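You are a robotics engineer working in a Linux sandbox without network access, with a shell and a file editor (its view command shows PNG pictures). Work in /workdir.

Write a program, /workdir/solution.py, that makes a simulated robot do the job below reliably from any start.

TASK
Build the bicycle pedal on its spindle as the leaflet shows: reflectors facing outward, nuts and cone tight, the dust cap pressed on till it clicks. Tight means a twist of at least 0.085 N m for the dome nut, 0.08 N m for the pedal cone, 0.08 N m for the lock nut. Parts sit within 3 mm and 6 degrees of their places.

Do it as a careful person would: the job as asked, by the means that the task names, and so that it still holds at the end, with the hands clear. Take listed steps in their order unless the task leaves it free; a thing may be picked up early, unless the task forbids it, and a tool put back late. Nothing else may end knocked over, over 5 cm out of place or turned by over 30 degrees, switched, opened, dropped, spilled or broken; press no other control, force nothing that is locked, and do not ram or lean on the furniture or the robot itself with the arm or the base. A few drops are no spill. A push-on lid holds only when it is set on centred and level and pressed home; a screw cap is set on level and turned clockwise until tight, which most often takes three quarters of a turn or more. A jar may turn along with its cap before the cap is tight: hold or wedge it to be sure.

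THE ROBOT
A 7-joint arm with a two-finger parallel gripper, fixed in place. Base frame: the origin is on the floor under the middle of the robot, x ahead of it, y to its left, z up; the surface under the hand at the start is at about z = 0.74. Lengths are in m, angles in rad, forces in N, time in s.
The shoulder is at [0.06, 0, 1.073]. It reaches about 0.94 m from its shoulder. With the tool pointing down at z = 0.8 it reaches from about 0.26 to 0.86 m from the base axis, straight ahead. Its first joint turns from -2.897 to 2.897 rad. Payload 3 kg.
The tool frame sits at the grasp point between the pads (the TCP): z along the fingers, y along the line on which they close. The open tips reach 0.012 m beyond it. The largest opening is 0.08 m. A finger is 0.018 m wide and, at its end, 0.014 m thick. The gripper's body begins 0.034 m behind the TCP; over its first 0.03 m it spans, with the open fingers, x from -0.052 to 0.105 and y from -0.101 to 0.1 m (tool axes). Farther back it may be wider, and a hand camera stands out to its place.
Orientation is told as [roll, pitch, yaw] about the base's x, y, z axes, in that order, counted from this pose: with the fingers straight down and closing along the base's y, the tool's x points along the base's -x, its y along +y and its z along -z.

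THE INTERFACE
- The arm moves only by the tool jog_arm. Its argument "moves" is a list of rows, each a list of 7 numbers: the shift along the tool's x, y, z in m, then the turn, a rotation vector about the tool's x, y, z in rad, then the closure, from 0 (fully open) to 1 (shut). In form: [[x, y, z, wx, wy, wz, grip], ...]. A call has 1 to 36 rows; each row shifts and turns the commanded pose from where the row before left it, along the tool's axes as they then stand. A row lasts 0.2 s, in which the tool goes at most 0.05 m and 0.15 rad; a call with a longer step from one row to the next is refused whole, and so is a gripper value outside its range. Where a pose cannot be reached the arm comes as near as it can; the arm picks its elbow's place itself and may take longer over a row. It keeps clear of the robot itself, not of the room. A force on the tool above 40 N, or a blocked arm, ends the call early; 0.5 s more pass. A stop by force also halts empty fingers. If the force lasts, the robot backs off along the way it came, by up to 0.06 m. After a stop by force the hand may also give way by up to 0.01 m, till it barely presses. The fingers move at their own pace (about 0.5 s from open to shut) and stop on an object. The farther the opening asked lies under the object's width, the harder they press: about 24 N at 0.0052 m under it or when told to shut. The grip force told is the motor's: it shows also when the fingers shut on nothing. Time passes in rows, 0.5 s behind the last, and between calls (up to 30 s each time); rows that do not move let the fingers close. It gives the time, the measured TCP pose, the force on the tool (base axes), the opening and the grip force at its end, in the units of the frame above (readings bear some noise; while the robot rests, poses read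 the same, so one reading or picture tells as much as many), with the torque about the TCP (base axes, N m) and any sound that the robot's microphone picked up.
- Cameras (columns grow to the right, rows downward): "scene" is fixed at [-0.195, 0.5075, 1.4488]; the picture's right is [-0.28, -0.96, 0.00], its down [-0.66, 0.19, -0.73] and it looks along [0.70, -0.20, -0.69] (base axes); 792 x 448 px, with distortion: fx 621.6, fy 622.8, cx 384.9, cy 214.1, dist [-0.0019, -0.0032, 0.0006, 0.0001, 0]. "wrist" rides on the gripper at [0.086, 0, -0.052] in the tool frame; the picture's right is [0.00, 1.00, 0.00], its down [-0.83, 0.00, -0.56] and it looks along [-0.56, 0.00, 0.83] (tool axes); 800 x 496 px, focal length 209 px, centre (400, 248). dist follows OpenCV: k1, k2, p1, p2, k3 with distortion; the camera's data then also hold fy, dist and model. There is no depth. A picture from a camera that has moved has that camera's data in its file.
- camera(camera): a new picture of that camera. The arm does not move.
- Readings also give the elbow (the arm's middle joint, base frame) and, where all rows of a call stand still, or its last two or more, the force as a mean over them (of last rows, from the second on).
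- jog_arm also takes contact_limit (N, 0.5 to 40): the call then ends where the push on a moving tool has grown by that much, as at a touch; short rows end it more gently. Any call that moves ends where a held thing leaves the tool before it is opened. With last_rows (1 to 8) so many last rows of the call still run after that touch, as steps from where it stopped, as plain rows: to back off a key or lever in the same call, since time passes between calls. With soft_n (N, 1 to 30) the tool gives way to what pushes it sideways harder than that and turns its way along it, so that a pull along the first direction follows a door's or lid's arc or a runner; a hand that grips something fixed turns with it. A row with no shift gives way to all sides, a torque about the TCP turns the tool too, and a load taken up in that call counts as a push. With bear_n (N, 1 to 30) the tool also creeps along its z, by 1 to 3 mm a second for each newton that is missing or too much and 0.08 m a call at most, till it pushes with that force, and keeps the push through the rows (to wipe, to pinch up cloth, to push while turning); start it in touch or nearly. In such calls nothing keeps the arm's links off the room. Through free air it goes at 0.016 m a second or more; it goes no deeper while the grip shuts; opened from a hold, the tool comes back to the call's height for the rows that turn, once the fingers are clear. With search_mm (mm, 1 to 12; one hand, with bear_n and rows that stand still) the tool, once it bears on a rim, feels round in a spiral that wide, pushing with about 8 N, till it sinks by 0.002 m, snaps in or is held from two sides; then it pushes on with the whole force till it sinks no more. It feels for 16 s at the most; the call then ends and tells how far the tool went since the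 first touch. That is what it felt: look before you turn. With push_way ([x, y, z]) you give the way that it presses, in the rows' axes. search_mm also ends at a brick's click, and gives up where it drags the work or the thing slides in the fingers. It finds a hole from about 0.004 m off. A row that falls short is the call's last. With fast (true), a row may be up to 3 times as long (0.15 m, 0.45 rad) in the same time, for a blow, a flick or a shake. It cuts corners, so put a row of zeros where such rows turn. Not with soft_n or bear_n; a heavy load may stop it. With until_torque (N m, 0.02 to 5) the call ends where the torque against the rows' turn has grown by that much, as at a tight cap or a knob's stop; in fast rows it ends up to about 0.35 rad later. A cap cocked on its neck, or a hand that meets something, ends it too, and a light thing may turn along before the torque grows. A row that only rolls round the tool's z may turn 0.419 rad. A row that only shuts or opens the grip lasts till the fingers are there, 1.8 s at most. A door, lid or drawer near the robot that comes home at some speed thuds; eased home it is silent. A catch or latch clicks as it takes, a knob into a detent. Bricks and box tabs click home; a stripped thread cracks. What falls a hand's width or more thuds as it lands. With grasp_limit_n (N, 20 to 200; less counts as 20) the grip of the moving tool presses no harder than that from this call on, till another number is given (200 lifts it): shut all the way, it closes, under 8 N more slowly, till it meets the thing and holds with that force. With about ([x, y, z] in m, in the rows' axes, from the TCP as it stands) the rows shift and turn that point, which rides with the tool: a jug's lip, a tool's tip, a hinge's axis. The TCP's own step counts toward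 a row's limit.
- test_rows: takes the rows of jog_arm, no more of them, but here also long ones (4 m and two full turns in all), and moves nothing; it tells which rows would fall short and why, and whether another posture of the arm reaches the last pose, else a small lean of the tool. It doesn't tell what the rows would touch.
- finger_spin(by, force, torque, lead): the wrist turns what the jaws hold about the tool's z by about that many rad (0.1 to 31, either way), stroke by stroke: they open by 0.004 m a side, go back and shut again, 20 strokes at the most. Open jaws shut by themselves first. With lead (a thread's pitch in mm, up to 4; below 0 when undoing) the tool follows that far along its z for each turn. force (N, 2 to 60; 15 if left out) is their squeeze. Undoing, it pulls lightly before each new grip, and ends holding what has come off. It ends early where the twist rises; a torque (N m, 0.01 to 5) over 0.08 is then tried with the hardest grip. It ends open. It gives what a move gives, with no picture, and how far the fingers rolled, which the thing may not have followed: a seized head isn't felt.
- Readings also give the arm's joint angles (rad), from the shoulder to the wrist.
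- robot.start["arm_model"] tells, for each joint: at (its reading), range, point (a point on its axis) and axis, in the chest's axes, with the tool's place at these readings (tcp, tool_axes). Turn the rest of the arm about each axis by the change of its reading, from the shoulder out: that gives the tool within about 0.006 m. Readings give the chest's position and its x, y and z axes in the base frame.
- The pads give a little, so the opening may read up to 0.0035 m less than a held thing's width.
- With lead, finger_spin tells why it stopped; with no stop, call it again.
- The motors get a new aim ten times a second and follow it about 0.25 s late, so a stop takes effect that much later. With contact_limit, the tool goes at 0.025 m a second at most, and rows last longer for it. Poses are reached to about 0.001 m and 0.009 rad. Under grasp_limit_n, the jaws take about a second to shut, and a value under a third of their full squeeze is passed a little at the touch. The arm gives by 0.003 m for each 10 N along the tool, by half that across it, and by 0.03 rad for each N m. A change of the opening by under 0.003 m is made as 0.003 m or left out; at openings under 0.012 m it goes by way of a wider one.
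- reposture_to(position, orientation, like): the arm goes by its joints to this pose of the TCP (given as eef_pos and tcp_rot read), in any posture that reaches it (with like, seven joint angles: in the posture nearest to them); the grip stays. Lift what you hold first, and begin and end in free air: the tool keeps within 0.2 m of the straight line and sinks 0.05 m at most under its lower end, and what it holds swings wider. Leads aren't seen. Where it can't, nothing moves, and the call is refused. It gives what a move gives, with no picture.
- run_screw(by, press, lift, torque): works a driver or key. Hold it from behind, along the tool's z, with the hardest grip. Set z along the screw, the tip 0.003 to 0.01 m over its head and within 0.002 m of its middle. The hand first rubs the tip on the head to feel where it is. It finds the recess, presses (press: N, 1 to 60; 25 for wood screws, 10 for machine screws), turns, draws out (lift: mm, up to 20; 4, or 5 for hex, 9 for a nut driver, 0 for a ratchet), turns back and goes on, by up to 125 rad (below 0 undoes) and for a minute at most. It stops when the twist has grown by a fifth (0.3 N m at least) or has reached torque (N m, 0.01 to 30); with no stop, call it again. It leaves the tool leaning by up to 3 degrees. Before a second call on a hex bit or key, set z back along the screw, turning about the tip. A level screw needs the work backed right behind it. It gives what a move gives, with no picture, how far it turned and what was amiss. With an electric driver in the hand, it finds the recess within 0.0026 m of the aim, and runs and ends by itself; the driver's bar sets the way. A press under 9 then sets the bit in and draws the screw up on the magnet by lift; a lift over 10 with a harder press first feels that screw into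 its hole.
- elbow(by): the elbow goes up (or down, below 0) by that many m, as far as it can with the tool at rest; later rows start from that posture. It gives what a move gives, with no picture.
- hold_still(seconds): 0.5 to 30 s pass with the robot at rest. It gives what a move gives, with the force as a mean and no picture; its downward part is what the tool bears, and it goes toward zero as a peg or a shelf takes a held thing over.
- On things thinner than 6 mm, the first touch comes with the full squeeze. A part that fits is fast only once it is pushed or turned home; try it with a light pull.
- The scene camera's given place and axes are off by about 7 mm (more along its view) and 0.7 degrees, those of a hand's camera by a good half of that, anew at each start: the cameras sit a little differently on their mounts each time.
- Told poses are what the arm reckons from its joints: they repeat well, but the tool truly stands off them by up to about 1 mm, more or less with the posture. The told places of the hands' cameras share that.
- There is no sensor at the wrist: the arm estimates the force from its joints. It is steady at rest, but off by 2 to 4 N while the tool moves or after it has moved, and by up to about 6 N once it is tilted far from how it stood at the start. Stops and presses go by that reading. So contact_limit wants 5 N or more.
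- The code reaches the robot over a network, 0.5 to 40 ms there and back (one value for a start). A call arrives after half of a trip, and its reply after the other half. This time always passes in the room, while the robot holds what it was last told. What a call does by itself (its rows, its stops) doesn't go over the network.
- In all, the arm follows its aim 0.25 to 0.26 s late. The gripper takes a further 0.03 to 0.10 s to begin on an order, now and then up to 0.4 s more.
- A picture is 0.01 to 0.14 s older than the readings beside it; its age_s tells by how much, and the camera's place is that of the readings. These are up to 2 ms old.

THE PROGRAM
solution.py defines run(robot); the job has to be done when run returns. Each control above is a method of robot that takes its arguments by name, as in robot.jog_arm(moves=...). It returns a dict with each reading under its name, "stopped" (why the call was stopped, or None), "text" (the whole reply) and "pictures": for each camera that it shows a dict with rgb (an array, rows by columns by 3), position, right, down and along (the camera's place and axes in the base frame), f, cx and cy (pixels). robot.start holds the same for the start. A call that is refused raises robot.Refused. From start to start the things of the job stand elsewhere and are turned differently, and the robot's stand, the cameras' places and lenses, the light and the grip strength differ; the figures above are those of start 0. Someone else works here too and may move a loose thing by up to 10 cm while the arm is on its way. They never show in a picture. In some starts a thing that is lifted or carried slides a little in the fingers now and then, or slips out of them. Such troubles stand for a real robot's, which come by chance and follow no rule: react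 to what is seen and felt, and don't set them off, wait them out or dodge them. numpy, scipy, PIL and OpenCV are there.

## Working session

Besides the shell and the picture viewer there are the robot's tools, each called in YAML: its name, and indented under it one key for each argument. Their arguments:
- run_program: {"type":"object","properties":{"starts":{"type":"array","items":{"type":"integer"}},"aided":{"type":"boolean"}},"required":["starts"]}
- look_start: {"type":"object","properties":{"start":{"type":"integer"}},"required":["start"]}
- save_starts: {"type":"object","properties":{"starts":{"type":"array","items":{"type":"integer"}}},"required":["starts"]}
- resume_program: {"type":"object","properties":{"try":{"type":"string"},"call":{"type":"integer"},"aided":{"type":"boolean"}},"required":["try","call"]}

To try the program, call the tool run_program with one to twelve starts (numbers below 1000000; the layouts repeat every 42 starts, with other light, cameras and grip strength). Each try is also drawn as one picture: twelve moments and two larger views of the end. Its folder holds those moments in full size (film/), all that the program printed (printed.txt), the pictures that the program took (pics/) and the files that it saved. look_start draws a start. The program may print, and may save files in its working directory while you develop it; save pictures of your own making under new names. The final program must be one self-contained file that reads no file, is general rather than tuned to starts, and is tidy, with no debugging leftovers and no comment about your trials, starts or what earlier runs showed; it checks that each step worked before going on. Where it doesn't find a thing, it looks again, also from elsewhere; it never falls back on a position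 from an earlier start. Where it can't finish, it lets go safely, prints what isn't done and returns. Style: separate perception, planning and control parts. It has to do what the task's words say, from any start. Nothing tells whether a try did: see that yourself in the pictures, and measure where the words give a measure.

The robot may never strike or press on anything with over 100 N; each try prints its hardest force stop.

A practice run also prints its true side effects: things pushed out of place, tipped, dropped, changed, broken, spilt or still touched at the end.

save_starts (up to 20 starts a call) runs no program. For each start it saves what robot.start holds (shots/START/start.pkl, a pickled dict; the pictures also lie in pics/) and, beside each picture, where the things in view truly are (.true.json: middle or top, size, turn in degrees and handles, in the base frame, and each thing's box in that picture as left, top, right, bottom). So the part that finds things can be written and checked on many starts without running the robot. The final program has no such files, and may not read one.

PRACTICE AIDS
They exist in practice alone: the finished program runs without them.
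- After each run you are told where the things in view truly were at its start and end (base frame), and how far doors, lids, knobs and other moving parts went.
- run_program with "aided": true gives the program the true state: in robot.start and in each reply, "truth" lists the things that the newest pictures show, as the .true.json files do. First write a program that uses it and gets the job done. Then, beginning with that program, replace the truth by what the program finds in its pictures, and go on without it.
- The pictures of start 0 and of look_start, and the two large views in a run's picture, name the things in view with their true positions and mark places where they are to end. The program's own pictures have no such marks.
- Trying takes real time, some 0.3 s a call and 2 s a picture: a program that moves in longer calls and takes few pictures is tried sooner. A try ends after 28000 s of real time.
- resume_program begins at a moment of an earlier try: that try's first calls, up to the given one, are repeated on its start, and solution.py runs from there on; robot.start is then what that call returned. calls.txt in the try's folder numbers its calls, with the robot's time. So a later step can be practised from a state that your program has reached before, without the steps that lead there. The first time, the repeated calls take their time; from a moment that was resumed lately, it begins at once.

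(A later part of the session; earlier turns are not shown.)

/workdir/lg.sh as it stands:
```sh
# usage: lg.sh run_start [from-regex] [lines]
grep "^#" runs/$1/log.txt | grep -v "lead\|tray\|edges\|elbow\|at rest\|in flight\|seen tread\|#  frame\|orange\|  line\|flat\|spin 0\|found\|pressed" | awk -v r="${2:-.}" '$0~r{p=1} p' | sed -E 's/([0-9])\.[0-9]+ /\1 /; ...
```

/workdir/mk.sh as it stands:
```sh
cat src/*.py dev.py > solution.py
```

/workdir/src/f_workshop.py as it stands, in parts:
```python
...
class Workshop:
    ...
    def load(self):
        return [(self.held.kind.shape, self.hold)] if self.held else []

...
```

run_program:
  starts: [1025,1026,1027,1028,1030,1031,1033,1034,1035,1036]
  aided: false

```text
start 1025: the program ran to its end; ended at 1428 s after 557 calls; force stops 0; side effects: none; picture: runs/043_start1025/film.png
truly, at the start (base frame, m): pedal ball race middle [0.548, 0.303, 0.762], turned -65.0 degrees; pedal ball race middle [0.602, 0.336, 0.762], turned -65.0 degrees; pedal frame middle [0.334, 0.613, 0.782], turned -91.0 degrees; rubber tread middle [0.448, 0.287, 0.774], turned 30.0 degrees; pedal reflector middle [0.552, 0.445, 0.779], turned 115.0 degrees; rubber tread middle [0.337, 0.393, 0.774], turned 3.0 degrees; pedal reflector middle [0.573, 0.4, 0.779], turned -65.0 degrees; end plate middle [0.508, 0.386, 0.764], turned -65.0 degrees; dome nut middle [0.52, 0.219, 0.747], turned 15.0 degrees; dome nut middle [0.693, 0.446, 0.747], turned -121.0 degrees; pedal cone middle [0.269, 0.402, 0.745], turned -174.0 degrees; lock nut middle [0.373, 0.32, 0.744], turned 75.0 degrees; dust cap middle [0.199, 0.586, 0.757], turned 3.0 degrees
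truly, at the end (base frame, m): pedal frame middle [0.394, 0.466, 0.821], turned -44.0 degrees; rubber tread middle [0.415, 0.446, 0.816], turned -46.0 degrees; rubber tread middle [0.374, 0.486, 0.816], turned 138.0 degrees; pedal reflector middle [0.367, 0.492, 0.819], turned 138.0 degrees; end plate middle [0.395, 0.465, 0.852], turned -43.0 degrees; dome nut middle [0.374, 0.485, 0.861], turned 87.0 degrees; dome nut middle [0.415, 0.446, 0.861], turned -32.0 degrees; dust cap middle [0.394, 0.466, 0.872], turned -25.0 degrees; pedal parts board middle [0.547, 0.371, 0.753], turned -65.0 degrees; pedal leaflet middle [0.511, 0.74, 0.873], turned -36.0 degrees
The pedal is built.

start 1026: the program ran to its end; ended at 1848 s after 813 calls; force stops 0; side effects: none; picture: runs/043_start1026/film.png
truly, at the start (base frame, m): pedal ball race middle [0.469, 0.453, 0.762], turned -32.0 degrees; pedal ball race middle [0.496, 0.51, 0.762], turned -32.0 degrees; pedal frame middle [0.17, 0.737, 0.782], turned 106.0 degrees; rubber tread middle [0.126, 0.616, 0.774], turned -85.0 degrees; pedal reflector middle [0.394, 0.573, 0.779], turned 148.0 degrees; rubber tread middle [0.088, 0.845, 0.774], turned -45.0 degrees; pedal reflector middle [0.437, 0.547, 0.779], turned -32.0 degrees; end plate middle [0.39, 0.499, 0.764], turned -32.0 degrees; dome nut middle [0.305, 0.366, 0.747], turned 95.0 degrees; dome nut middle [0.161, 0.509, 0.747], turned -131.0 degrees; pedal cone middle [0.446, 0.686, 0.745], turned 169.0 degrees; lock nut middle [0.425, 0.349, 0.744], turned -22.0 degrees; dust cap middle [0.037, 0.689, 0.757], turned -127.0 degrees
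truly, at the end (base frame, m): pedal frame middle [0.289, 0.642, 0.821], turned 134.0 degrees; rubber tread middle [0.269, 0.663, 0.816], turned 132.0 degrees; rubber tread middle [0.31, 0.622, 0.816], turned -46.0 degrees; pedal reflector middle [0.317, 0.614, 0.819], turned -46.0 degrees; end plate middle [0.289, 0.642, 0.852], turned -46.0 degrees; dome nut middle [0.269, 0.662, 0.861], turned 137.0 degrees; dome nut middle [0.308, 0.622, 0.861], turned -114.0 degrees; dust cap middle [0.289, 0.642, 0.872], turned -144.0 degrees; pedal parts board middle [0.431, 0.509, 0.753], turned -32.0 degrees; pedal leaflet middle [0.537, 0.795, 0.873], turned -47.0 degrees
Setback: the part has left the fingers.
Setback: the tread sticks 79 mm over its seat.
The pedal is built.

start 1027: the program ran to its end; ended at 1645 s after 641 calls; force stops 0; side effects: none; picture: runs/043_start1027/film.png
truly, at the start (base frame, m): pedal ball race middle [0.443, 0.473, 0.762], turned -41.0 degrees; pedal ball race middle [0.479, 0.525, 0.762], turned -41.0 degrees; pedal frame middle [0.393, 0.739, 0.782], turned 124.0 degrees; rubber tread middle [0.344, 0.457, 0.774], turned 157.0 degrees; pedal reflector middle [0.388, 0.603, 0.779], turned 139.0 degrees; rubber tread middle [0.173, 0.751, 0.774], turned 136.0 degrees; pedal reflector middle [0.426, 0.571, 0.779], turned -41.0 degrees; end plate middle [0.372, 0.531, 0.764], turned -41.0 degrees; dome nut middle [0.197, 0.681, 0.747], turned -65.0 degrees; dome nut middle [0.223, 0.729, 0.747], turned -169.0 degrees; pedal cone middle [0.485, 0.609, 0.745], turned 103.0 degrees; lock nut middle [0.36, 0.416, 0.744], turned -39.0 degrees; dust cap middle [0.224, 0.792, 0.757], turned -141.0 degrees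; pedal parts board middle [0.415, 0.535, 0.753], turned -41.0 degrees
truly, at the end (base frame, m): pedal frame middle [0.324, 0.678, 0.821], turned 136.0 degrees; rubber tread middle [0.303, 0.698, 0.816], turned 136.0 degrees; pedal reflector middle [0.296, 0.705, 0.819], turned 136.0 degrees; rubber tread middle [0.345, 0.658, 0.816], turned -44.0 degrees; end plate middle [0.324, 0.678, 0.852], turned -45.0 degrees; dome nut middle [0.304, 0.698, 0.861], turned -73.0 degrees; dome nut middle [0.344, 0.659, 0.861], turned -157.0 degrees; dust cap middle [0.324, 0.678, 0.872], turned -69.0 degrees; pedal parts board middle [0.415, 0.535, 0.753], turned -41.0 degrees; pedal leaflet middle [0.596, 0.859, 0.873], turned -45.0 degrees
Setback: the dust cap is not in its place.
The pedal is built.

start 1028: the program ran to its end; ended at 1865 s after 762 calls; force stops 0; side effects: none; picture: runs/043_start1028/film.png
truly, at the start (base frame, m): pedal ball race middle [0.505, 0.092, 0.762], turned -114.0 degrees; pedal ball race middle [0.565, 0.073, 0.762], turned -114.0 degrees; pedal frame middle [0.459, 0.453, 0.782], turned -136.0 degrees; rubber tread middle [0.71, 0.29, 0.774], turned -95.0 degrees; pedal reflector middle [0.614, 0.183, 0.779], turned 66.0 degrees; rubber tread middle [0.712, 0.367, 0.774], turned 145.0 degrees; pedal reflector middle [0.593, 0.137, 0.779], turned -114.0 degrees; end plate middle [0.54, 0.177, 0.764], turned -114.0 degrees; dome nut middle [0.686, 0.145, 0.747], turned -171.0 degrees; dome nut middle [0.838, 0.096, 0.747], turned 173.0 degrees; pedal cone middle [0.481, 0.313, 0.745], turned 152.0 degrees; lock nut middle [0.734, 0.201, 0.744], turned 93.0 degrees; dust cap middle [0.449, 0.573,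 0.757], turned 177.0 degrees
truly, at the end (base frame, m): pedal frame middle [0.608, 0.35, 0.821], turned -89.0 degrees; rubber tread middle [0.607, 0.379, 0.816], turned 92.0 degrees; pedal reflector middle [0.606, 0.388, 0.819], turned 92.0 degrees; rubber tread middle [0.609, 0.32, 0.816], turned -88.0 degrees; end plate middle [0.608, 0.35, 0.852], turned -88.0 degrees; dome nut middle [0.607, 0.378, 0.861], turned -88.0 degrees; dome nut middle [0.608, 0.322, 0.861], turned -145.0 degrees; dust cap middle [0.608, 0.35, 0.872], turned 150.0 degrees; pedal leaflet middle [0.86, 0.441, 0.873], turned -93.0 degrees; pedal parts board middle [0.555, 0.138, 0.753], turned -114.0 degrees
Setback: the part has left the fingers.
Setback: the tread is not where it was.
Setback: the part has left the fingers.
The pedal is built.

start 1030: the program ran to its end; ended at 1604 s after 650 calls; force stops 0; side effects: none; picture: runs/043_start1030/film.png
truly, at the start (base frame, m): pedal ball race middle [0.424, -0.611, 0.762], turned -138.0 degrees; pedal ball race middle [0.471, -0.653, 0.762], turned -138.0 degrees; pedal frame middle [0.657, -0.129, 0.782], turned 122.0 degrees; rubber tread middle [0.89, -0.315, 0.774], turned 115.0 degrees; pedal reflector middle [0.561, -0.573, 0.779], turned 42.0 degrees; rubber tread middle [0.71, -0.354, 0.774], turned -53.0 degrees; pedal reflector middle [0.523, -0.607, 0.779], turned -138.0 degrees; end plate middle [0.491, -0.548, 0.764], turned -138.0 degrees; dome nut middle [0.481, -0.455, 0.747], turned -129.0 degrees; dome nut middle [0.54, -0.2, 0.747], turned 179.0 degrees; pedal cone middle [0.671, -0.489, 0.745], turned 138.0 degrees; lock nut middle [0.608, -0.626, 0.744], turned -64.0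 degrees; dust cap middle [0.507, -0.297, 0.757], turned -144.0 degrees
truly, at the end (base frame, m): pedal frame middle [0.607, -0.395, 0.821], turned 46.0 degrees; rubber tread middle [0.627, -0.374, 0.816], turned 46.0 degrees; rubber tread middle [0.586, -0.416, 0.816], turned -131.0 degrees; end plate middle [0.607, -0.394, 0.852], turned -134.0 degrees; dome nut middle [0.587, -0.415, 0.861], turned -47.0 degrees; dome nut middle [0.626, -0.374, 0.861], turned -130.0 degrees; dust cap middle [0.607, -0.395, 0.872], turned -142.0 degrees; pedal parts board middle [0.489, -0.591, 0.753], turned -138.0 degrees; pedal leaflet middle [0.877, -0.578, 0.873], turned -134.0 degrees
The pedal is built.

start 1031: the program ran to its end; ended at 658 s after 353 calls; force stops 0; side effects: pedal tread0 on the floor; picture: runs/043_start1031/film.png
truly, at the start (base frame, m): pedal ball race middle [0.503, 0.317, 0.762], turned -37.0 degrees; pedal ball race middle [0.535, 0.372, 0.762], turned -37.0 degrees; pedal frame middle [0.134, 0.561, 0.782], turned 3.0 degrees; rubber tread middle [0.227, 0.405, 0.774], turned -120.0 degrees; pedal reflector middle [0.439, 0.444, 0.779], turned 143.0 degrees; rubber tread middle [0.244, 0.647, 0.774], turned -156.0 degrees; pedal reflector middle [0.479, 0.414, 0.779], turned -37.0 degrees; end plate middle [0.428, 0.371, 0.764], turned -37.0 degrees; dome nut middle [0.29, 0.581, 0.747], turned 148.0 degrees; dome nut middle [0.294, 0.434, 0.747], turned 81.0 degrees; pedal cone middle [0.39, 0.274, 0.745], turned -69.0 degrees; lock nut middle [0.34, 0.356, 0.744], turned -66.0 degrees; dust cap middle [0.136, 0.666, 0.757], turned -139.0 degrees; pedal parts board middle [0.47, 0.377, 0.753], turned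 -37.0 degrees
truly, at the end (base frame, m): pedal frame middle [0.288, 0.5, 0.821], turned -45.0 degrees; pedal reflector middle [0.439, 0.444, 0.779], turned 143.0 degrees; rubber tread middle [0.244, 0.647, 0.774], turned -156.0 degrees; pedal reflector middle [0.479, 0.414, 0.779], turned -37.0 degrees; end plate middle [0.428, 0.371, 0.764], turned -37.0 degrees; dome nut middle [-0.111, 0.683, 0.747], turned -23.0 degrees; dome nut middle [-0.001, 0.58, 0.747], turned 17.0 degrees; pedal cone middle [0.39, 0.274, 0.745], turned -69.0 degrees; lock nut middle [0.34, 0.356, 0.744], turned -66.0 degrees; dust cap middle [0.136, 0.666, 0.757], turned -139.0 degrees; sprocket middle [-0.03, 0.833, 0.762], turned -35.0 degrees; hub ball race middle [0.004, 0.753, 0.762], turned -45.0 degrees; snap ring middle [0.05, 0.795, 0.762], turned -45.0 degrees; cage plate middle [-0.104, 0.879, 0.762], turned -5.0 degrees; hub parts board middle [-0.044, 0.826, 0.752], turned -45.0 degrees; clutch spring middle [-0.061, 0.922, 0.759], turned -45.0 degrees
Setback: the hand does not come down to the part.
Setback: the part has left the fingers.
Setback: the part has left the fingers.
Setback: the part has left the fingers.
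Setback: the part has left the fingers.
Setback: the ball race is not where it was.
Setback: the part has left the fingers.
Stopped: the tread is nowhere to be seen.
Not done: the tread is not fitted; the tread is not fitted; the reflector is not fitted; the reflector is not fitted; the end plate is not fitted; the dome nut is not fitted; the dome nut is not fitted; the upper ball race is not fitted; the cone is not fitted; the lock nut is not fitted; the dust cap is not fitted.

start 1033: the program ran to its end; ended at 1537 s after 574 calls; force stops 0; side effects: none; picture: runs/043_start1033/film.png
truly, at the start (base frame, m): pedal ball race middle [0.542, 0.48, 0.762], turned -40.0 degrees; pedal ball race middle [0.577, 0.533, 0.762], turned -40.0 degrees; pedal frame middle [0.219, 0.725, 0.782], turned -61.0 degrees; rubber tread middle [0.022, 0.698, 0.774], turned -147.0 degrees; pedal reflector middle [0.485, 0.61, 0.779], turned 140.0 degrees; rubber tread middle [0.397, 0.673, 0.774], turned 64.0 degrees; pedal reflector middle [0.524, 0.578, 0.779], turned -40.0 degrees; end plate middle [0.471, 0.538, 0.764], turned -40.0 degrees; dome nut middle [0.358, 0.524, 0.747], turned 49.0 degrees; dome nut middle [0.302, 0.5, 0.747], turned -30.0 degrees; pedal cone middle [0.363, 0.318, 0.745], turned -24.0 degrees; lock nut middle [0.299, 0.44, 0.744], turned 52.0 degrees; dust cap middle [0.146, 0.659, 0.757], turned -33.0 degrees
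truly, at the end (base frame, m): pedal frame middle [0.324, 0.607, 0.821], turned -44.0 degrees; rubber tread middle [0.304, 0.627, 0.816], turned 135.0 degrees; rubber tread middle [0.345, 0.587, 0.816], turned -45.0 degrees; pedal reflector middle [0.352, 0.58, 0.819], turned -45.0 degrees; end plate middle [0.324, 0.607, 0.852], turned -44.0 degrees; dome nut middle [0.304, 0.627, 0.861], turned 84.0 degrees; dome nut middle [0.344, 0.587, 0.861], turned 1.0 degrees; dust cap middle [0.324, 0.607, 0.872], turned -61.0 degrees; pedal parts board middle [0.513, 0.541, 0.753], turned -40.0 degrees; pedal leaflet middle [0.558, 0.827, 0.873], turned -34.0 degrees
Setback: the dust cap is not in its place.
The pedal is built.

start 1034: the program ran to its end; ended at 1585 s after 632 calls; force stops 0; side effects: none; picture: runs/043_start1034/film.png
truly, at the start (base frame, m): pedal ball race middle [0.574, 0.378, 0.762], turned -38.0 degrees; pedal ball race middle [0.608, 0.431, 0.762], turned -38.0 degrees; pedal frame middle [0.262, 0.519, 0.782], turned -178.0 degrees; rubber tread middle [0.284, 0.372, 0.774], turned 84.0 degrees; pedal reflector middle [0.514, 0.506, 0.779], turned 142.0 degrees; rubber tread middle [0.413, 0.378, 0.774], turned -173.0 degrees; pedal reflector middle [0.553, 0.475, 0.779], turned -38.0 degrees; end plate middle [0.501, 0.433, 0.764], turned -38.0 degrees; dome nut middle [0.218, 0.579, 0.747], turned -34.0 degrees; dome nut middle [0.355, 0.612, 0.747], turned -37.0 degrees; pedal cone middle [0.526, 0.306, 0.745], turned 84.0 degrees; lock nut middle [0.405, 0.296, 0.744], turned -104.0 degrees; dust cap middle [0.103, 0.619, 0.757], turned 157.0 degrees; pedal parts board middle [0.543, 0.438, 0.753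], turned -38.0 degrees
truly, at the end (base frame, m): pedal frame middle [0.395, 0.535, 0.821], turned 137.0 degrees; rubber tread middle [0.374, 0.555, 0.816], turned 135.0 degrees; pedal reflector middle [0.368, 0.562, 0.819], turned 135.0 degrees; rubber tread middle [0.416, 0.516, 0.816], turned -45.0 degrees; end plate middle [0.395, 0.535, 0.852], turned -43.0 degrees; dome nut middle [0.375, 0.555, 0.861], turned -1.0 degrees; dome nut middle [0.415, 0.516, 0.861], turned 178.0 degrees; dust cap middle [0.395, 0.535, 0.872], turned 93.0 degrees; pedal parts board middle [0.543, 0.438, 0.753], turned -38.0 degrees; pedal leaflet middle [0.529, 0.804, 0.873], turned -34.0 degrees
Setback: the part has left the fingers.
The pedal is built.

start 1035: the program ran to its end; ended at 1340 s after 694 calls; force stops 0; side effects: none; picture: runs/043_start1035/film.png
truly, at the start (base frame, m): pedal ball race middle [0.573, 0.44, 0.762], turned -45.0 degrees; pedal ball race middle [0.612, 0.49, 0.762], turned -45.0 degrees; pedal frame middle [0.25, 0.784, 0.782], turned 159.0 degrees; rubber tread middle [0.427, 0.781, 0.774], turned 19.0 degrees; pedal reflector middle [0.527, 0.574, 0.779], turned 135.0 degrees; rubber tread middle [0.279, 0.646, 0.774], turned 71.0 degrees; pedal reflector middle [0.562, 0.539, 0.779], turned -45.0 degrees; end plate middle [0.506, 0.503, 0.764], turned -45.0 degrees; dome nut middle [0.456, 0.682, 0.747], turned -41.0 degrees; dome nut middle [0.412, 0.476, 0.747], turned -169.0 degrees; pedal cone middle [0.673, 0.631, 0.745], turned -19.0 degrees; lock nut middle [0.533, 0.386, 0.744], turned -51.0 degrees; dust cap middle [0.211, 0.56, 0.757], turned -51.0 degrees
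truly, at the end (base frame, m): pedal ball race middle [0.426, 0.579, 0.751], turned 34.0 degrees; pedal ball race middle [0.612, 0.49, 0.762], turned -45.0 degrees; pedal frame middle [0.151, 0.711, 0.782], turned 158.0 degrees; rubber tread middle [0.308, 0.513, 0.774], turned 100.0 degrees; pedal reflector middle [0.527, 0.574, 0.779], turned 135.0 degrees; rubber tread middle [0.432, 0.383, 0.774], turned 76.0 degrees; pedal reflector middle [0.562, 0.539, 0.779], turned -45.0 degrees; end plate middle [0.506, 0.503, 0.764], turned -45.0 degrees; dome nut middle [0.456, 0.682, 0.747], turned -41.0 degrees; dome nut middle [0.412, 0.476, 0.747], turned -169.0 degrees; pedal cone middle [0.489, 0.341, 0.745], turned 62.0 degrees; lock nut middle [0.533, 0.386, 0.744], turned -51.0 degrees; dust cap middle [0.211, 0.56, 0.757], turned -51.0 degrees; pedal parts board middle [0.549, 0.503, 0.753], turned -45.0 degrees; pedal leaflet middle [0.565, 0.886, 0.873], turned -42.0 degrees
Setback: the part has left the fingers.
Setback: the ball race is not where it was.
Setback: the hand does not come down to the part.
Setback: the hand does not come down to the part.
Setback: the hand does not come down to the part.
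Setback: the hand does not come down to the part.
Setback: the hand does not come down to the part.
Setback: the hand does not come down to the part.
Stopped: there were too many setbacks.
Not done: the lower ball race is not fitted; the frame is not fitted; the tread is not fitted; the tread is not fitted; the reflector is not fitted; the reflector is not fitted; the end plate is not fitted; the dome nut is not fitted; the dome nut is not fitted; the upper ball race is not fitted; the cone is not fitted; the lock nut is not fitted; the dust cap is not fitted.

start 1036: the program ran to its end; ended at 1831 s after 776 calls; force stops 0; side effects: none; picture: runs/043_start1036/film.png
truly, at the start (base frame, m): pedal ball race middle [0.806, -0.065, 0.762], turned -81.0 degrees; pedal ball race middle [0.867, -0.049, 0.762], turned -81.0 degrees; pedal frame middle [0.621, 0.007, 0.782], turned -99.0 degrees; rubber tread middle [0.603, 0.095, 0.774], turned 58.0 degrees; pedal reflector middle [0.848, 0.07, 0.779], turned 99.0 degrees; rubber tread middle [0.761, 0.426, 0.774], turned -123.0 degrees; pedal reflector middle [0.856, 0.02, 0.779], turned -81.0 degrees; end plate middle [0.79, 0.025, 0.764], turned -81.0 degrees; dome nut middle [0.838, 0.261, 0.747], turned 109.0 degrees; dome nut middle [0.681, 0.137, 0.747], turned -112.0 degrees; pedal cone middle [0.877, 0.13, 0.745], turned -145.0 degrees; lock nut middle [0.668, 0.192, 0.744], turned -81.0 degrees; dust cap middle [0.768, 0.332, 0.757], turned -80.0 degrees; pedal parts board middle [0.824, 0.0, 0.753], turned -81.0 degrees
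truly, at the end (base frame, m): pedal frame middle [0.758, 0.15, 0.821], turned -89.0 degrees; rubber tread middle [0.758, 0.179, 0.816], turned 91.0 degrees; pedal reflector middle [0.758, 0.189, 0.819], turned 91.0 degrees; rubber tread middle [0.759, 0.121, 0.816], turned -88.0 degrees; end plate middle [0.758, 0.15, 0.852], turned -89.0 degrees; dome nut middle [0.759, 0.122, 0.861], turned 167.0 degrees; dome nut middle [0.758, 0.178, 0.861], turned -76.0 degrees; dust cap middle [0.758, 0.15, 0.872], turned -92.0 degrees; pedal parts board middle [0.824, 0.0, 0.753], turned -81.0 degrees; pedal leaflet middle [1.08, 0.093, 0.873], turned -82.0 degrees
Setback: the dome nut is not where it was.
Setback: the part has left the fingers.
The pedal is built.
```

```bash
cd /workdir; ls runs/043_start1031 runs/043_start1031/pics | head -20; head -c 1500 runs/043_start1031/calls.txt; echo; wc runs/043_start1031/calls.txt; ls runs/043_start1031/pics | wc -l; cat runs/043_start1031/pics/$(ls runs/043_start1031/pics | grep json | tail -1)
```

```text
runs/043_start1031:
calls.txt
film
film.png
pics
printed.txt
solution.py

runs/043_start1031/pics:
000_scene.json
000_scene.png
000_wrist.json
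000_wrist.png
003_wrist.json
003_wrist.png
006_wrist.json
006_wrist.png
008_wrist.json
008_wrist.png
011_wrist.json
1 0.9 s jog_arm
2 4.2 s jog_arm
3 4.2 s camera
4 6.8 s jog_arm
5 6.8 s camera
6 11.1 s jog_arm
7 11.1 s camera
8 14.1 s jog_arm
9 14.1 s camera
10 16.6 s jog_arm
11 16.6 s camera
12 19.1 s jog_arm
13 19.2 s camera
14 21.7 s jog_arm
15 21.7 s camera
16 24.2 s jog_arm
17 24.2 s camera
18 27.0 s jog_arm
19 27.0 s camera
20 32.1 s jog_arm
21 32.2 s camera
22 62.2 s test_rows
23 62.3 s test_rows
24 63.2 s jog_arm
25 64.3 s jog_arm
26 67.4 s jog_arm
27 67.4 s camera
28 69.0 s jog_arm
29 69.0 s camera
30 71.9 s jog_arm
31 73.1 s jog_arm
32 76.0 s jog_arm
33 82.4 s test_rows
34 82.5 s test_rows
35 83.4 s jog_arm
36 84.1 s jog_arm
37 85.6 s jog_arm
38 85.6 s camera
39 87.2 s jog_arm
40 87.2 s camera
41 90.2 s jog_arm
42 91.3 s jog_arm
43 92.2 s jog_arm
44 92.2 s camera
45 93.6 s jog_arm
46 95.0 s jog_arm
47 97.5 s jog_arm
48 97.5 s test_rows
49 99.8 s jog_arm
50 99.8 s camera
51 99.9 s test_rows
52 103.4 s jog_arm
53 103.4 s camera
54 103.5 s test_rows
55 107.0 s jog_arm
56 107.0 s camera
57 118.8 s test_rows
58 120.3 s test_rows
59 121.2 s jog_arm
60 122.1 s jog_arm
61 128.9 s jog_arm
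62 128.9 s camera
63 130.8 s jog_arm
64 130.8 s camera
65 133.8 s jog_arm
66 134.7 s jog_arm
67 134.7 s camera
68 136.1 s jog_arm
69 137.7 s test_rows
70 141.7 s jog_arm
71 142.6 s jog_arm
72 143.9 s jog_arm
73 143.9 s test_rows
74 146.6 s jog_arm
75 147.7 s elbow
76 147.7 s camera
77 147.7 s test_rows
78 151.2 s jog_arm
79 152.2 s elbow
80 152.2 s camera
81 152.3 s test_rows
82 155.8 s jog_arm
83 157.2
 353 1412 6905 runs/043_start1031/calls.txt
206
{"position": [-0.0314, 0.8835, 0.9391], "right": [0.9945, 0.105, -0.0026], "down": [0.1012, -0.9509, 0.2924], "along": [0.0282, -0.2911, -0.9563], "f": 209.0, "cx": 400.0, "cy": 248.0, "age_s": 0.113}
```

View /workdir/runs/043_start1031/film.png

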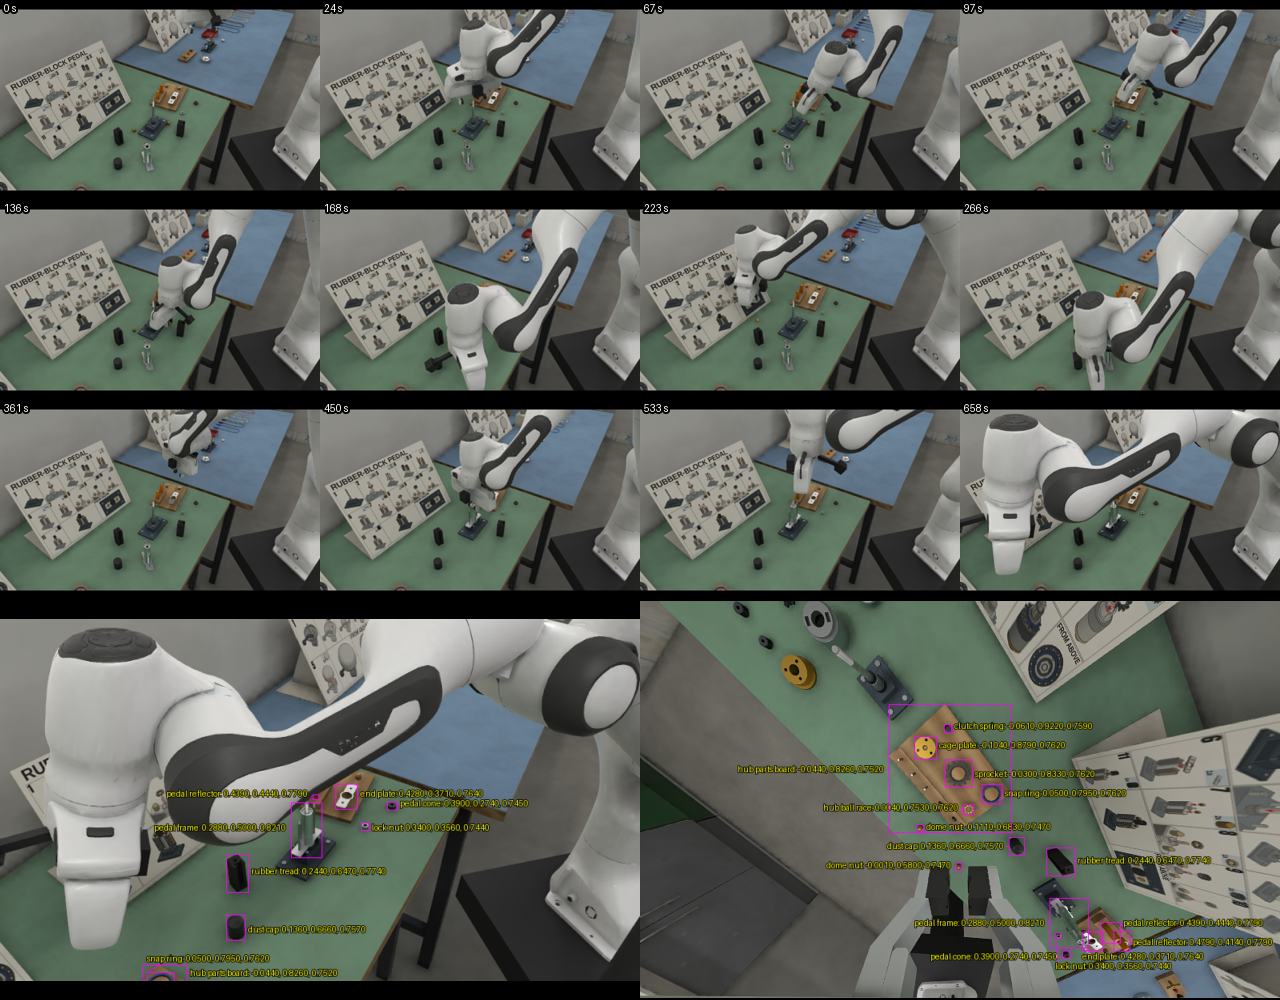

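```bash
cd /workdir; python3 - <<'E'
import json,glob,numpy as np
for f in sorted(glob.glob('runs/043_start1031/pics/*_wrist.json'))[12:80]:
    d=json.load(open(f)); R=np.array([d['right'],d['down'],d['along']]).T
    M=np.array([[0,1,0],[-.83,0,-.56],[-.56,0,.83]]).T
    T=R@M.T; p=1000*np.array(d['position'])-T@[86,0,-52]
    print(f[-14:-11],p.round().astype(int),end=' | ')
E
sh mk.sh
```

```text
036 [293 434 783] | 047 [293 434 850] | 049 [293 434 784] | 054 [292 434 760] | 061 [293 434 870] | 065 [292 435 870] | 068 [292 435 870] | 076 [270 441 851] | 078 [271 442 778] | 081 [272 441 753] | 092 [  7 593 870] | 097 [  7 593 871] | 101 [  6 593 870] | 108 [288 580 850] | 110 [288 580 779] | 114 [288 580 753] | 123 [261 557 870] | 126 [261 557 870] | 129 [260 557 870] | 133 [362 639 870] | 136 [362 639 870] | 140 [362 640 871] | 148 [363 638 850] | 153 [363 638 779] | 156 [364 638 753] | 165 [ 53 625 870] | 168 [ 53 625 870] | 172 [ 54 625 870] | 176 [-47 647 870] | 179 [-48 647 870] | 182 [-48 648 870] | 190 [-46 649 850] | 192 [-46 648 781] | 196 [-46 648 756] | 208 [500 328 851] | 211 [273 505 912] | 213 [302 505 912] | 217 [500 329 871] | 220 [500 328 871] | 224 [500 328 871] | 228 [502 317 850] | 230 [502 317 798] | 233 [503 317 773] | 237 [288 502 906] | 245 [284 516 912] | 247 [302 498 912] | 252 [133 561 865] | 254 [133 559 846] | 257 [133 560 820] | 260 [288 500 973] | 271 [273 498 912] | 273 [291 515 912] | 275 [302 497 912] | 279 [227 406 855] | 281 [226 406 836] | 285 [226 406 810] | 291 [302 497 912] | 293 [291 515 912] | 295 [273 497 912] | 297 [273 497 912] | 299 [291 515 912] | 302 [302 497 912] | 305 [247 464 868] | 308 [240 447 865] | 311 [247 465 869] | 313 [ 381  392 1065] | 316 [ 144  500 1065] | 319 [226 301 865] | 
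```

run_program:
  starts: [1031,1035]
  aided: true

```text
start 1031: the program ran to its end; ended at 1749 s after 724 calls; force stops 2, the hardest at 40 N; side effects: none; picture: runs/044_start1031/film.png
truly, at the start (base frame, m): pedal ball race middle [0.503, 0.317, 0.762], turned -37.0 degrees; pedal ball race middle [0.535, 0.372, 0.762], turned -37.0 degrees; pedal frame middle [0.134, 0.561, 0.782], turned 3.0 degrees; rubber tread middle [0.227, 0.405, 0.774], turned -120.0 degrees; pedal reflector middle [0.439, 0.444, 0.779], turned 143.0 degrees; rubber tread middle [0.244, 0.647, 0.774], turned -156.0 degrees; pedal reflector middle [0.479, 0.414, 0.779], turned -37.0 degrees; end plate middle [0.428, 0.371, 0.764], turned -37.0 degrees; dome nut middle [0.29, 0.581, 0.747], turned 148.0 degrees; dome nut middle [0.294, 0.434, 0.747], turned 81.0 degrees; pedal cone middle [0.39, 0.274, 0.745], turned -69.0 degrees; lock nut middle [0.34, 0.356, 0.744], turned -66.0 degrees; dust cap middle [0.136, 0.666, 0.757], turned -139.0 degrees; pedal parts board middle [0.47, 0.377, 0.753], turned -37.0 degrees
truly, at the end (base frame, m): pedal frame middle [0.289, 0.5, 0.821], turned -44.0 degrees; rubber tread middle [0.268, 0.52, 0.816], turned 134.0 degrees; pedal reflector middle [0.261, 0.527, 0.819], turned 134.0 degrees; rubber tread middle [0.31, 0.48, 0.816], turned -44.0 degrees; end plate middle [0.289, 0.5, 0.852], turned -44.0 degrees; dome nut middle [0.309, 0.481, 0.861], turned -13.0 degrees; dome nut middle [0.269, 0.519, 0.861], turned 165.0 degrees; dust cap middle [0.289, 0.5, 0.872], turned -170.0 degrees; pedal parts board middle [0.47, 0.377, 0.753], turned -37.0 degrees; pedal leaflet middle [0.423, 0.785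, 0.873], turned -52.0 degrees
Setback: the part has left the fingers.
Setback: the hand does not come down to the part.
Setback: the hand does not come down to the part.
Setback: the hand does not come down to the part.
Setback: the tread cannot be fitted as it was held.
The pedal is built.

start 1035: the program ran to its end; ended at 1699 s after 701 calls; force stops 0; side effects: none; picture: runs/044_start1035/film.png
truly, at the start (base frame, m): pedal ball race middle [0.573, 0.44, 0.762], turned -45.0 degrees; pedal ball race middle [0.612, 0.49, 0.762], turned -45.0 degrees; pedal frame middle [0.25, 0.784, 0.782], turned 159.0 degrees; rubber tread middle [0.427, 0.781, 0.774], turned 19.0 degrees; pedal reflector middle [0.527, 0.574, 0.779], turned 135.0 degrees; rubber tread middle [0.279, 0.646, 0.774], turned 71.0 degrees; pedal reflector middle [0.562, 0.539, 0.779], turned -45.0 degrees; end plate middle [0.506, 0.503, 0.764], turned -45.0 degrees; dome nut middle [0.456, 0.682, 0.747], turned -41.0 degrees; dome nut middle [0.412, 0.476, 0.747], turned -169.0 degrees; pedal cone middle [0.673, 0.631, 0.745], turned -19.0 degrees; lock nut middle [0.533, 0.386, 0.744], turned -51.0 degrees; dust cap middle [0.211, 0.56, 0.757], turned -51.0 degrees
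truly, at the end (base frame, m): pedal frame middle [0.394, 0.607, 0.821], turned 136.0 degrees; rubber tread middle [0.373, 0.627, 0.816], turned 136.0 degrees; rubber tread middle [0.416, 0.587, 0.816], turned -40.0 degrees; pedal reflector middle [0.367, 0.633, 0.819], turned 136.0 degrees; end plate middle [0.394, 0.607, 0.852], turned -43.0 degrees; dome nut middle [0.415, 0.587, 0.861], turned -108.0 degrees; dome nut middle [0.374, 0.626, 0.861], turned -133.0 degrees; dust cap middle [0.394, 0.607, 0.872], turned -63.0 degrees; pedal parts board middle [0.548, 0.504, 0.753], turned -45.0 degrees; pedal leaflet middle [0.565, 0.886, 0.873], turned -42.0 degrees
Setback: the part has left the fingers.
The pedal is built.
```

```bash
cd /workdir; sh lg.sh 044_start1031 "confirm" 75; grep -n "stopped" runs/044_start1031/log.txt | grep -v touch | cut -c1-260
```

```text
confirm dome nut (288 580 740 yaw 0.0 tilt 0.0 -0.0) moved 0.0 0.82
confirm dome nut (288 580 740 yaw -0.0 tilt 0.0 0.0) moved 0.4 0.71
took dome nut gap 12 lean -0 twist 187 hold (0 -0.04 -12 yaw 104.9 tilt 0.1 -0.0)
SETBACK the part has left the fingers [252. 585. 863.]
neighbour frame moved 0 0.71
neighbour tread moved 1 0.61
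SIGHTING dome nut [252. 584. 740.] (265 581 740 yaw 0.0 tilt -0.0 0.0) 1.43
accept dome nut (265 581 740 yaw 0.0 tilt -0.0 0.0) 1.43
confirm dome nut (265 582 740 yaw -0.0 tilt -0.0 0.0) moved 0.9 0.56
confirm dome nut (265 580 740 yaw 0.0 tilt 0.0 0.0) moved 1.5 0.62
took dome nut gap 12 lean -0 twist 184 hold (-0 -0.03 -13 yaw 105.2 tilt 0.1 0.1)
put down dome nut (-29 609 740 yaw -126.7 tilt -0.1 -0.1) lean 0
confirm dome nut (293 434 740 yaw -0.0 tilt -0.0 -0.0) moved 0.7 0.71
confirm dome nut (293 434 740 yaw -0.0 tilt -0.0 -0.0) moved 0.2 0.72
SETBACK the hand does not come down to the part [292. 433. 759.]
confirm dome nut (293 434 740 yaw -0.0 tilt -0.0 -0.0) moved 0.1 0.66
confirm dome nut (292 433 740 yaw -0.0 tilt -0.0 -0.0) moved 0.7 0.65
SETBACK the hand does not come down to the part [292. 433. 757.]
confirm dome nut (293 433 740 yaw -0.0 tilt -0.0 -0.0) moved 0.2 0.80
confirm dome nut (293 434 740 yaw -0.0 tilt -0.0 -0.0) moved 0.6 0.69
SETBACK the hand does not come down to the part [290. 432. 769.]
confirm dome nut (292 433 740 yaw -0.0 tilt -0.0 -0.0) moved 1.2 0.69
confirm dome nut (293 434 740 yaw -0.0 tilt -0.0 -0.0) moved 1.0 0.66
took dome nut gap 12 lean -5 twist -2 hold (2 0.05 -13 yaw -59.3 tilt -5.0 0.1)
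put down dome nut (129 451 740 yaw 51.8 tilt -0.1 -0.0) lean -5
STEP lower ball race
confirm ball race (502 317 759 yaw -36.9 tilt 0.0 -0.0) moved 1.2 0.63
confirm ball race (502 317 759 yaw -36.9 tilt 0.0 0.0) moved 0.2 0.65
took ball race gap 17 lean 0 twist 62 hold (-0 -0.07 -12 yaw -134.7 tilt 0.2 0.1)
lowered to [ 0 -0.1  75.31] [ 1.5 -0.1  1.1] False
seen lower ball race (0 0 0 yaw 0.0 tilt -0.0 -0.0) 1.00
STEP frame
confirm frame (132 560 740 yaw 2.8 tilt 0.0 -0.0) moved 1.2 0.70
confirm frame (132 560 740 yaw 2.8 tilt 0.0 -0.0) moved 0.4 0.65
took frame gap 23 lean 0 twist 85 hold (-0 0.42 -80 yaw -164.9 tilt 0.0 -0.3)
lowered to [-0  0 26.97] [-1.1 -0.5 -1.8] True
lowered to [ 0 -0  3.67] [-0.6 -0.3 -1.1] True
lowered to [-0 -0  0.07] [ 1.  -1.9  1.8] False
seen frame (-0 -0 0 yaw 0.2 tilt -0.1 0.0) 0.88
STEP tread
confirm tread (227 406 739 yaw -120.3 tilt 0.0 0.0) moved 0.1 0.80
confirm tread (226 406 739 yaw -120.3 tilt 0.0 0.0) moved 0.2 0.72
took tread gap 22 lean 0 twist -8 hold (-0 -0.28 -69 yaw -176.2 tilt 0.2 0.4)
put down tread (60 591 740 yaw 33.7 tilt 0.2 -0.5) lean 0
SETBACK the tread cannot be fitted as it was held [ 60. 590. 860.]
confirm tread (60 591 740 yaw 30.7 tilt -0.0 -0.0) moved 0.7 0.83
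confirm tread (60 591 739 yaw 30.6 tilt -0.0 -0.0) moved 0.4 0.70
took tread gap 22 lean -0 twist -59 hold (-0 -0.58 -70 yaw 1.6 tilt -0.0 0.3)
lowered to [ 0 -0  2.74] [-0.7  0.5  2.7] True
lowered to [-0 -1  2.75] [1.9 1.6 2.2] True
STEP tread
confirm tread (244 647 739 yaw -156.0 tilt -0.0 -0.0) moved 0.7 0.75
confirm tread (244 647 739 yaw -156.1 tilt -0.0 -0.0) moved 0.2 0.70
took tread gap 22 lean -0 twist -50 hold (-0 0.00 -69 yaw -177.9 tilt -0.2 -0.0)
lowered to [ 0  0 81.06] [-1.1  0.6  1.9] True
lowered to [ 1 -0 81.6 ] [ 0.3 -0.5  0.9] True
lowered to [ 1.19e+00 -8.00e-02  8.17e+01] [ 0 -1.1  0.5] True
lowered to [ 0  0 81.61] [-0.6 -0.7  1.2] True
lowered to [ 0  0 81.61] [ 0.  -0.5  0.3] True
lowered to [ 0  0 81.17] [-0.2  1.4  1.4] True
lowered to [-6.000e-02  8.600e-01  8.117e+01] [0 1.  1.5] True
lowered to [ 0 -0 81.74] [-0.3 -0.5  2.3] True
lowered to [ 0 -0  0.03] [ 1.7 -0.4  2.9] True
STEP reflector
confirm reflector (439 442 749 yaw 143.2 tilt 0.3 -0.2) moved 0.2 0.78
confirm reflector (439 443 749 yaw 141.8 tilt 0.9 -0.7) moved 0.9 0.71
took reflector gap 15 lean 1 twist 92 hold (0 -0.41 -58 yaw 4.1 tilt -1.2 0.4)
lowered to [ 0 -0 18.37] [ 1.5 -0.3  2.9] False
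seen reflector (0 0 0 yaw 0.0 tilt 0.0 0.0) 0.90
STEP reflector
SQUARE 35 lag 0.0
confirm reflector (477 415 749 yaw -36.2 tilt 0.2 -0.1) moved 0.6 0.79
confirm reflector (477 414 750 yaw -36.3 tilt 0.4 -0.4) moved 0.3 0.77
took reflector gap 15 lean 1 twist 99 hold (0 -0.74 -58 yaw 178.0 tilt -0.5 0.6)
lowered to [ 0 -0 18.28] [0.7 0.1 3.2] False
51:36 r85 jog_arm {'moves': 22} t78 [252.5 584.3 862.8] [0.004, 0.002, -2.078] F[-1.3, -0.2, -0.4] M[0.27, -0.13, 0.32] g0.0/21 q0.37 {'stopped in row 4': 'the held thing left the tool; the commanded pose is now the measured one'}
110:75 r163 jog_arm {'moves': 9, 'contact_limit': 9} t145 [293.2 433.7 759.4] [0.002, -0.302, 0.782] F[-0.2, 0.6, 1.4] M[-0.09, -0.05, 0.03] g27.5/0 q-0.17 {'stops so far': '1, the hardest at 40 N', 'stopped in row 8': 'the force on the tool passed its limit a
137:96 r201 jog_arm {'moves': 9, 'contact_limit': 9} t183 [290.5 432.1 772.4] [-0.007, -0.079, -2.352] F[0.4, -0.7, 0.1] M[0.06, 0.14, 0.07] g27.5/0 q-0.32 {'stops so far': '2, the hardest at 40 N', 'stopped in row 4': 'the force on the tool passed its limit a
596:#   spin 0.1 fingers rolled: 0.209 strokes: 2 stopped: the twist at the wrist
602:#   spin 0.1 fingers rolled: 0.384 strokes: 2 stopped: the twist at the wrist
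691:#   spin 0.1 fingers rolled: 0.209 strokes: 2 stopped: the twist at the wrist
703:#   spin 0.1 fingers rolled: 0.209 strokes: 2 stopped: the twist at the wrist
709:#   spin 0.1 fingers rolled: 0.384 strokes: 2 stopped: the twist at the wrist
840:#   spin 0.12 fingers rolled: 0.559 strokes: 2 stopped: the twist at the wrist
846:#   spin 0.12 fingers rolled: 0.035 strokes: 2 stopped: the twist at the wrist
969:#   spin 0.15 fingers rolled: 0.035 strokes: 2 stopped: the twist at the wrist
975:#   spin 0.15 fingers rolled: 0.035 strokes: 2 stopped: the twist at the wrist
```

```bash
cd /workdir; sh lg.sh 044_start1035 "confirm" 40
```

```text
confirm frame (249 783 739 yaw 158.5 tilt -0.0 -0.0) moved 0.2 0.69
confirm frame (249 783 739 yaw 158.7 tilt -0.0 -0.0) moved 0.5 0.60
took frame gap 23 lean 5 twist 37 hold (-5 -0.30 -71 yaw 45.1 tilt 4.7 0.3)
put down frame (150 710 740 yaw 158.0 tilt -0.3 -0.2) lean 5
confirm tread (277 643 739 yaw 71.3 tilt -0.0 -0.0) moved 1.2 0.86
confirm tread (277 643 739 yaw 71.4 tilt -0.0 -0.0) moved 0.2 0.75
took tread gap 22 lean 0 twist 0 hold (-0 0.23 -60 yaw 0.5 tilt 0.1 -0.1)
put down tread (309 510 739 yaw 94.6 tilt 0.1 0.2) lean 0
confirm tread (424 779 739 yaw 21.6 tilt -0.0 -0.0) moved 1.2 0.61
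confirm tread (424 779 739 yaw 23.1 tilt -0.0 -0.0) moved 0.2 0.59
took tread gap 32 lean 25 twist -12 hold (-22 0.02 -56 yaw -32.7 tilt 24.3 0.3)
put down tread (439 393 740 yaw 75.7 tilt -0.4 -0.1) lean 25
confirm cone (673 631 739 yaw 0.0 tilt 0.0 0.0) moved 1.4 0.84
confirm cone (673 631 739 yaw -0.0 tilt 0.0 -0.0) moved 0.2 0.80
took cone gap 17 lean -35 twist 179 hold (8 -0.12 -13 yaw 129.0 tilt -33.0 0.1)
put down cone (479 320 740 yaw 82.4 tilt -0.0 0.4) lean -35
STEP lower ball race
confirm ball race (572 439 759 yaw -44.7 tilt 0.0 -0.0) moved 0.4 0.64
confirm ball race (572 439 759 yaw -44.7 tilt 0.0 -0.0) moved 1.0 0.56
took ball race gap 16 lean 0 twist 65 hold (0 -0.08 -12 yaw -150.2 tilt 0.0 -0.0)
lowered to [ 0.   -0 73.78] [ 0.2 -0.5  1.6] False
seen lower ball race (-0 0 0 yaw -0.0 tilt -0.0 0.0) 1.00
STEP frame
confirm frame (150 710 740 yaw 158.0 tilt 0.0 -0.0) moved 0.2 0.71
confirm frame (150 710 739 yaw 158.1 tilt 0.0 -0.0) moved 0.2 0.69
took frame gap 23 lean -0 twist 60 hold (0 -0.25 -79 yaw 14.9 tilt -0.5 0.1)
lowered to [ 1 -0  0.2 ] [ 1.6 -0.1  1.6] False
seen frame (-0 -0 -0 yaw 0.6 tilt -0.0 0.1) 0.87
STEP tread
confirm tread (440 392 740 yaw 73.5 tilt -0.0 -0.0) moved 1.3 0.86
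confirm tread (440 392 739 yaw 73.4 tilt -0.0 -0.0) moved 0.1 0.83
took tread gap 22 lean -0 twist 28 hold (0 0.21 -70 yaw -1.3 tilt 0.1 -0.4)
lowered to [ 0  0 -0.18] [0.6 0.4 4.4] False
STEP tread
confirm tread (310 510 740 yaw 94.0 tilt 0.0 -0.0) moved 0.5 0.84
confirm tread (310 510 739 yaw 94.1 tilt 0.0 -0.0) moved 0.2 0.82
took tread gap 22 lean -0 twist 30 hold (0 0.21 -70 yaw -0.4 tilt -0.1 -0.4)
SETBACK the part has left the fingers [364. 550. 890.]
neighbour dome nut moved 0 0.75
SIGHTING tread [364. 550. 740.] (318 580 751 yaw 52.1 tilt 45.2 -35.2) 0.75
```

```bash
cd /workdir; cat > tmp/c11.py <<'E'
import cv2,numpy as np,sys
run=sys.argv[1]; ims=[]
for n in sys.argv[2:]:
    im=cv2.imread(f'/workdir/runs/{run}/pics/{int(n):03d}_wrist.png'); im=cv2.rotate(im,cv2.ROTATE_180)[80:400,200:600].copy()
    cv2.putText(im,n,(5,20),0,.7,(0,0,255),2); ims.append(im)
while len(ims)%4: ims.append(ims[0]*0)
cv2.imwrite('/workdir/tmp/m1.png',np.vstack([np.hstack(ims[i:i+4]) for i in range(0,len(ims),4)]))
E
python3 tmp/c11.py 043_start1031 36 54 81 92 114 156 196 285; sed -n '100,200p' runs/043_start1031/calls.txt | awk '{printf "%s:%s%s ", $1,$2,substr($4,1,1)}'; echo; sed -n '275,292p' runs/043_start1031/calls.txt | awk '{printf "%s:%s%s ", $1,$2,substr($4,1,1)}'
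```

```text
100:183.9j 101:184.0t 102:189.3j 103:189.3c 104:189.4t 105:192.9j 106:192.9c 107:193.0t 108:196.5j 109:196.5c 110:209.6t 111:215.6j 112:215.6c 113:215.7t 114:219.2j 115:219.2c 116:219.3t 117:222.8j 118:222.8c 119:236.3t 120:238.8t 121:239.7j 122:240.6j 123:246.8j 124:247.8e 125:247.8c 126:251.5t 127:253.6t 128:254.7j 129:254.7c 130:258.2j 131:259.1j 132:259.1c 133:260.4j 134:262.6t 135:265.6j 136:266.5j 137:268.4j 138:268.4t 139:270.0j 140:270.0c 141:270.0t 142:273.5j 143:273.6c 144:273.6t 145:277.1j 146:278.2e 147:278.2c 148:294.0t 149:299.6j 150:299.6c 151:299.6t 152:303.1j 153:303.1c 154:303.1t 155:306.7j 156:306.7c 157:322.5t 158:322.6t 159:323.5j 160:324.4j 161:332.2j 162:333.9j 163:333.9c 164:335.5j 165:335.5c 166:338.7j 167:340.0j 168:340.0c 169:341.3j 170:341.5t 171:347.0j 172:349.7j 173:350.4j 174:351.3j 175:353.7j 176:354.9j 177:355.6j 178:361.0j 179:361.0c 180:363.0j 181:365.7j 182:365.7c 183:370.7j 184:370.7c 185:370.8t 186:373.5j 187:374.6e 188:374.6c 189:374.7t 190:378.2j 191:378.2c 192:378.3t 193:381.8j 194:381.8c 195:388.1j 196:388.8j 197:392.9j 198:392.9c 199:394.4j 200:394.4c 
275:519.4j 276:519.4c 277:530.1j 278:530.1c 279:532.6j 280:532.6c 281:533.2t 282:536.5j 283:536.5c 284:536.5t 285:540.7j 286:540.7c 287:540.7t 288:544.6j 289:544.7c 290:553.2j 291:553.2c 292:553.6t 
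```

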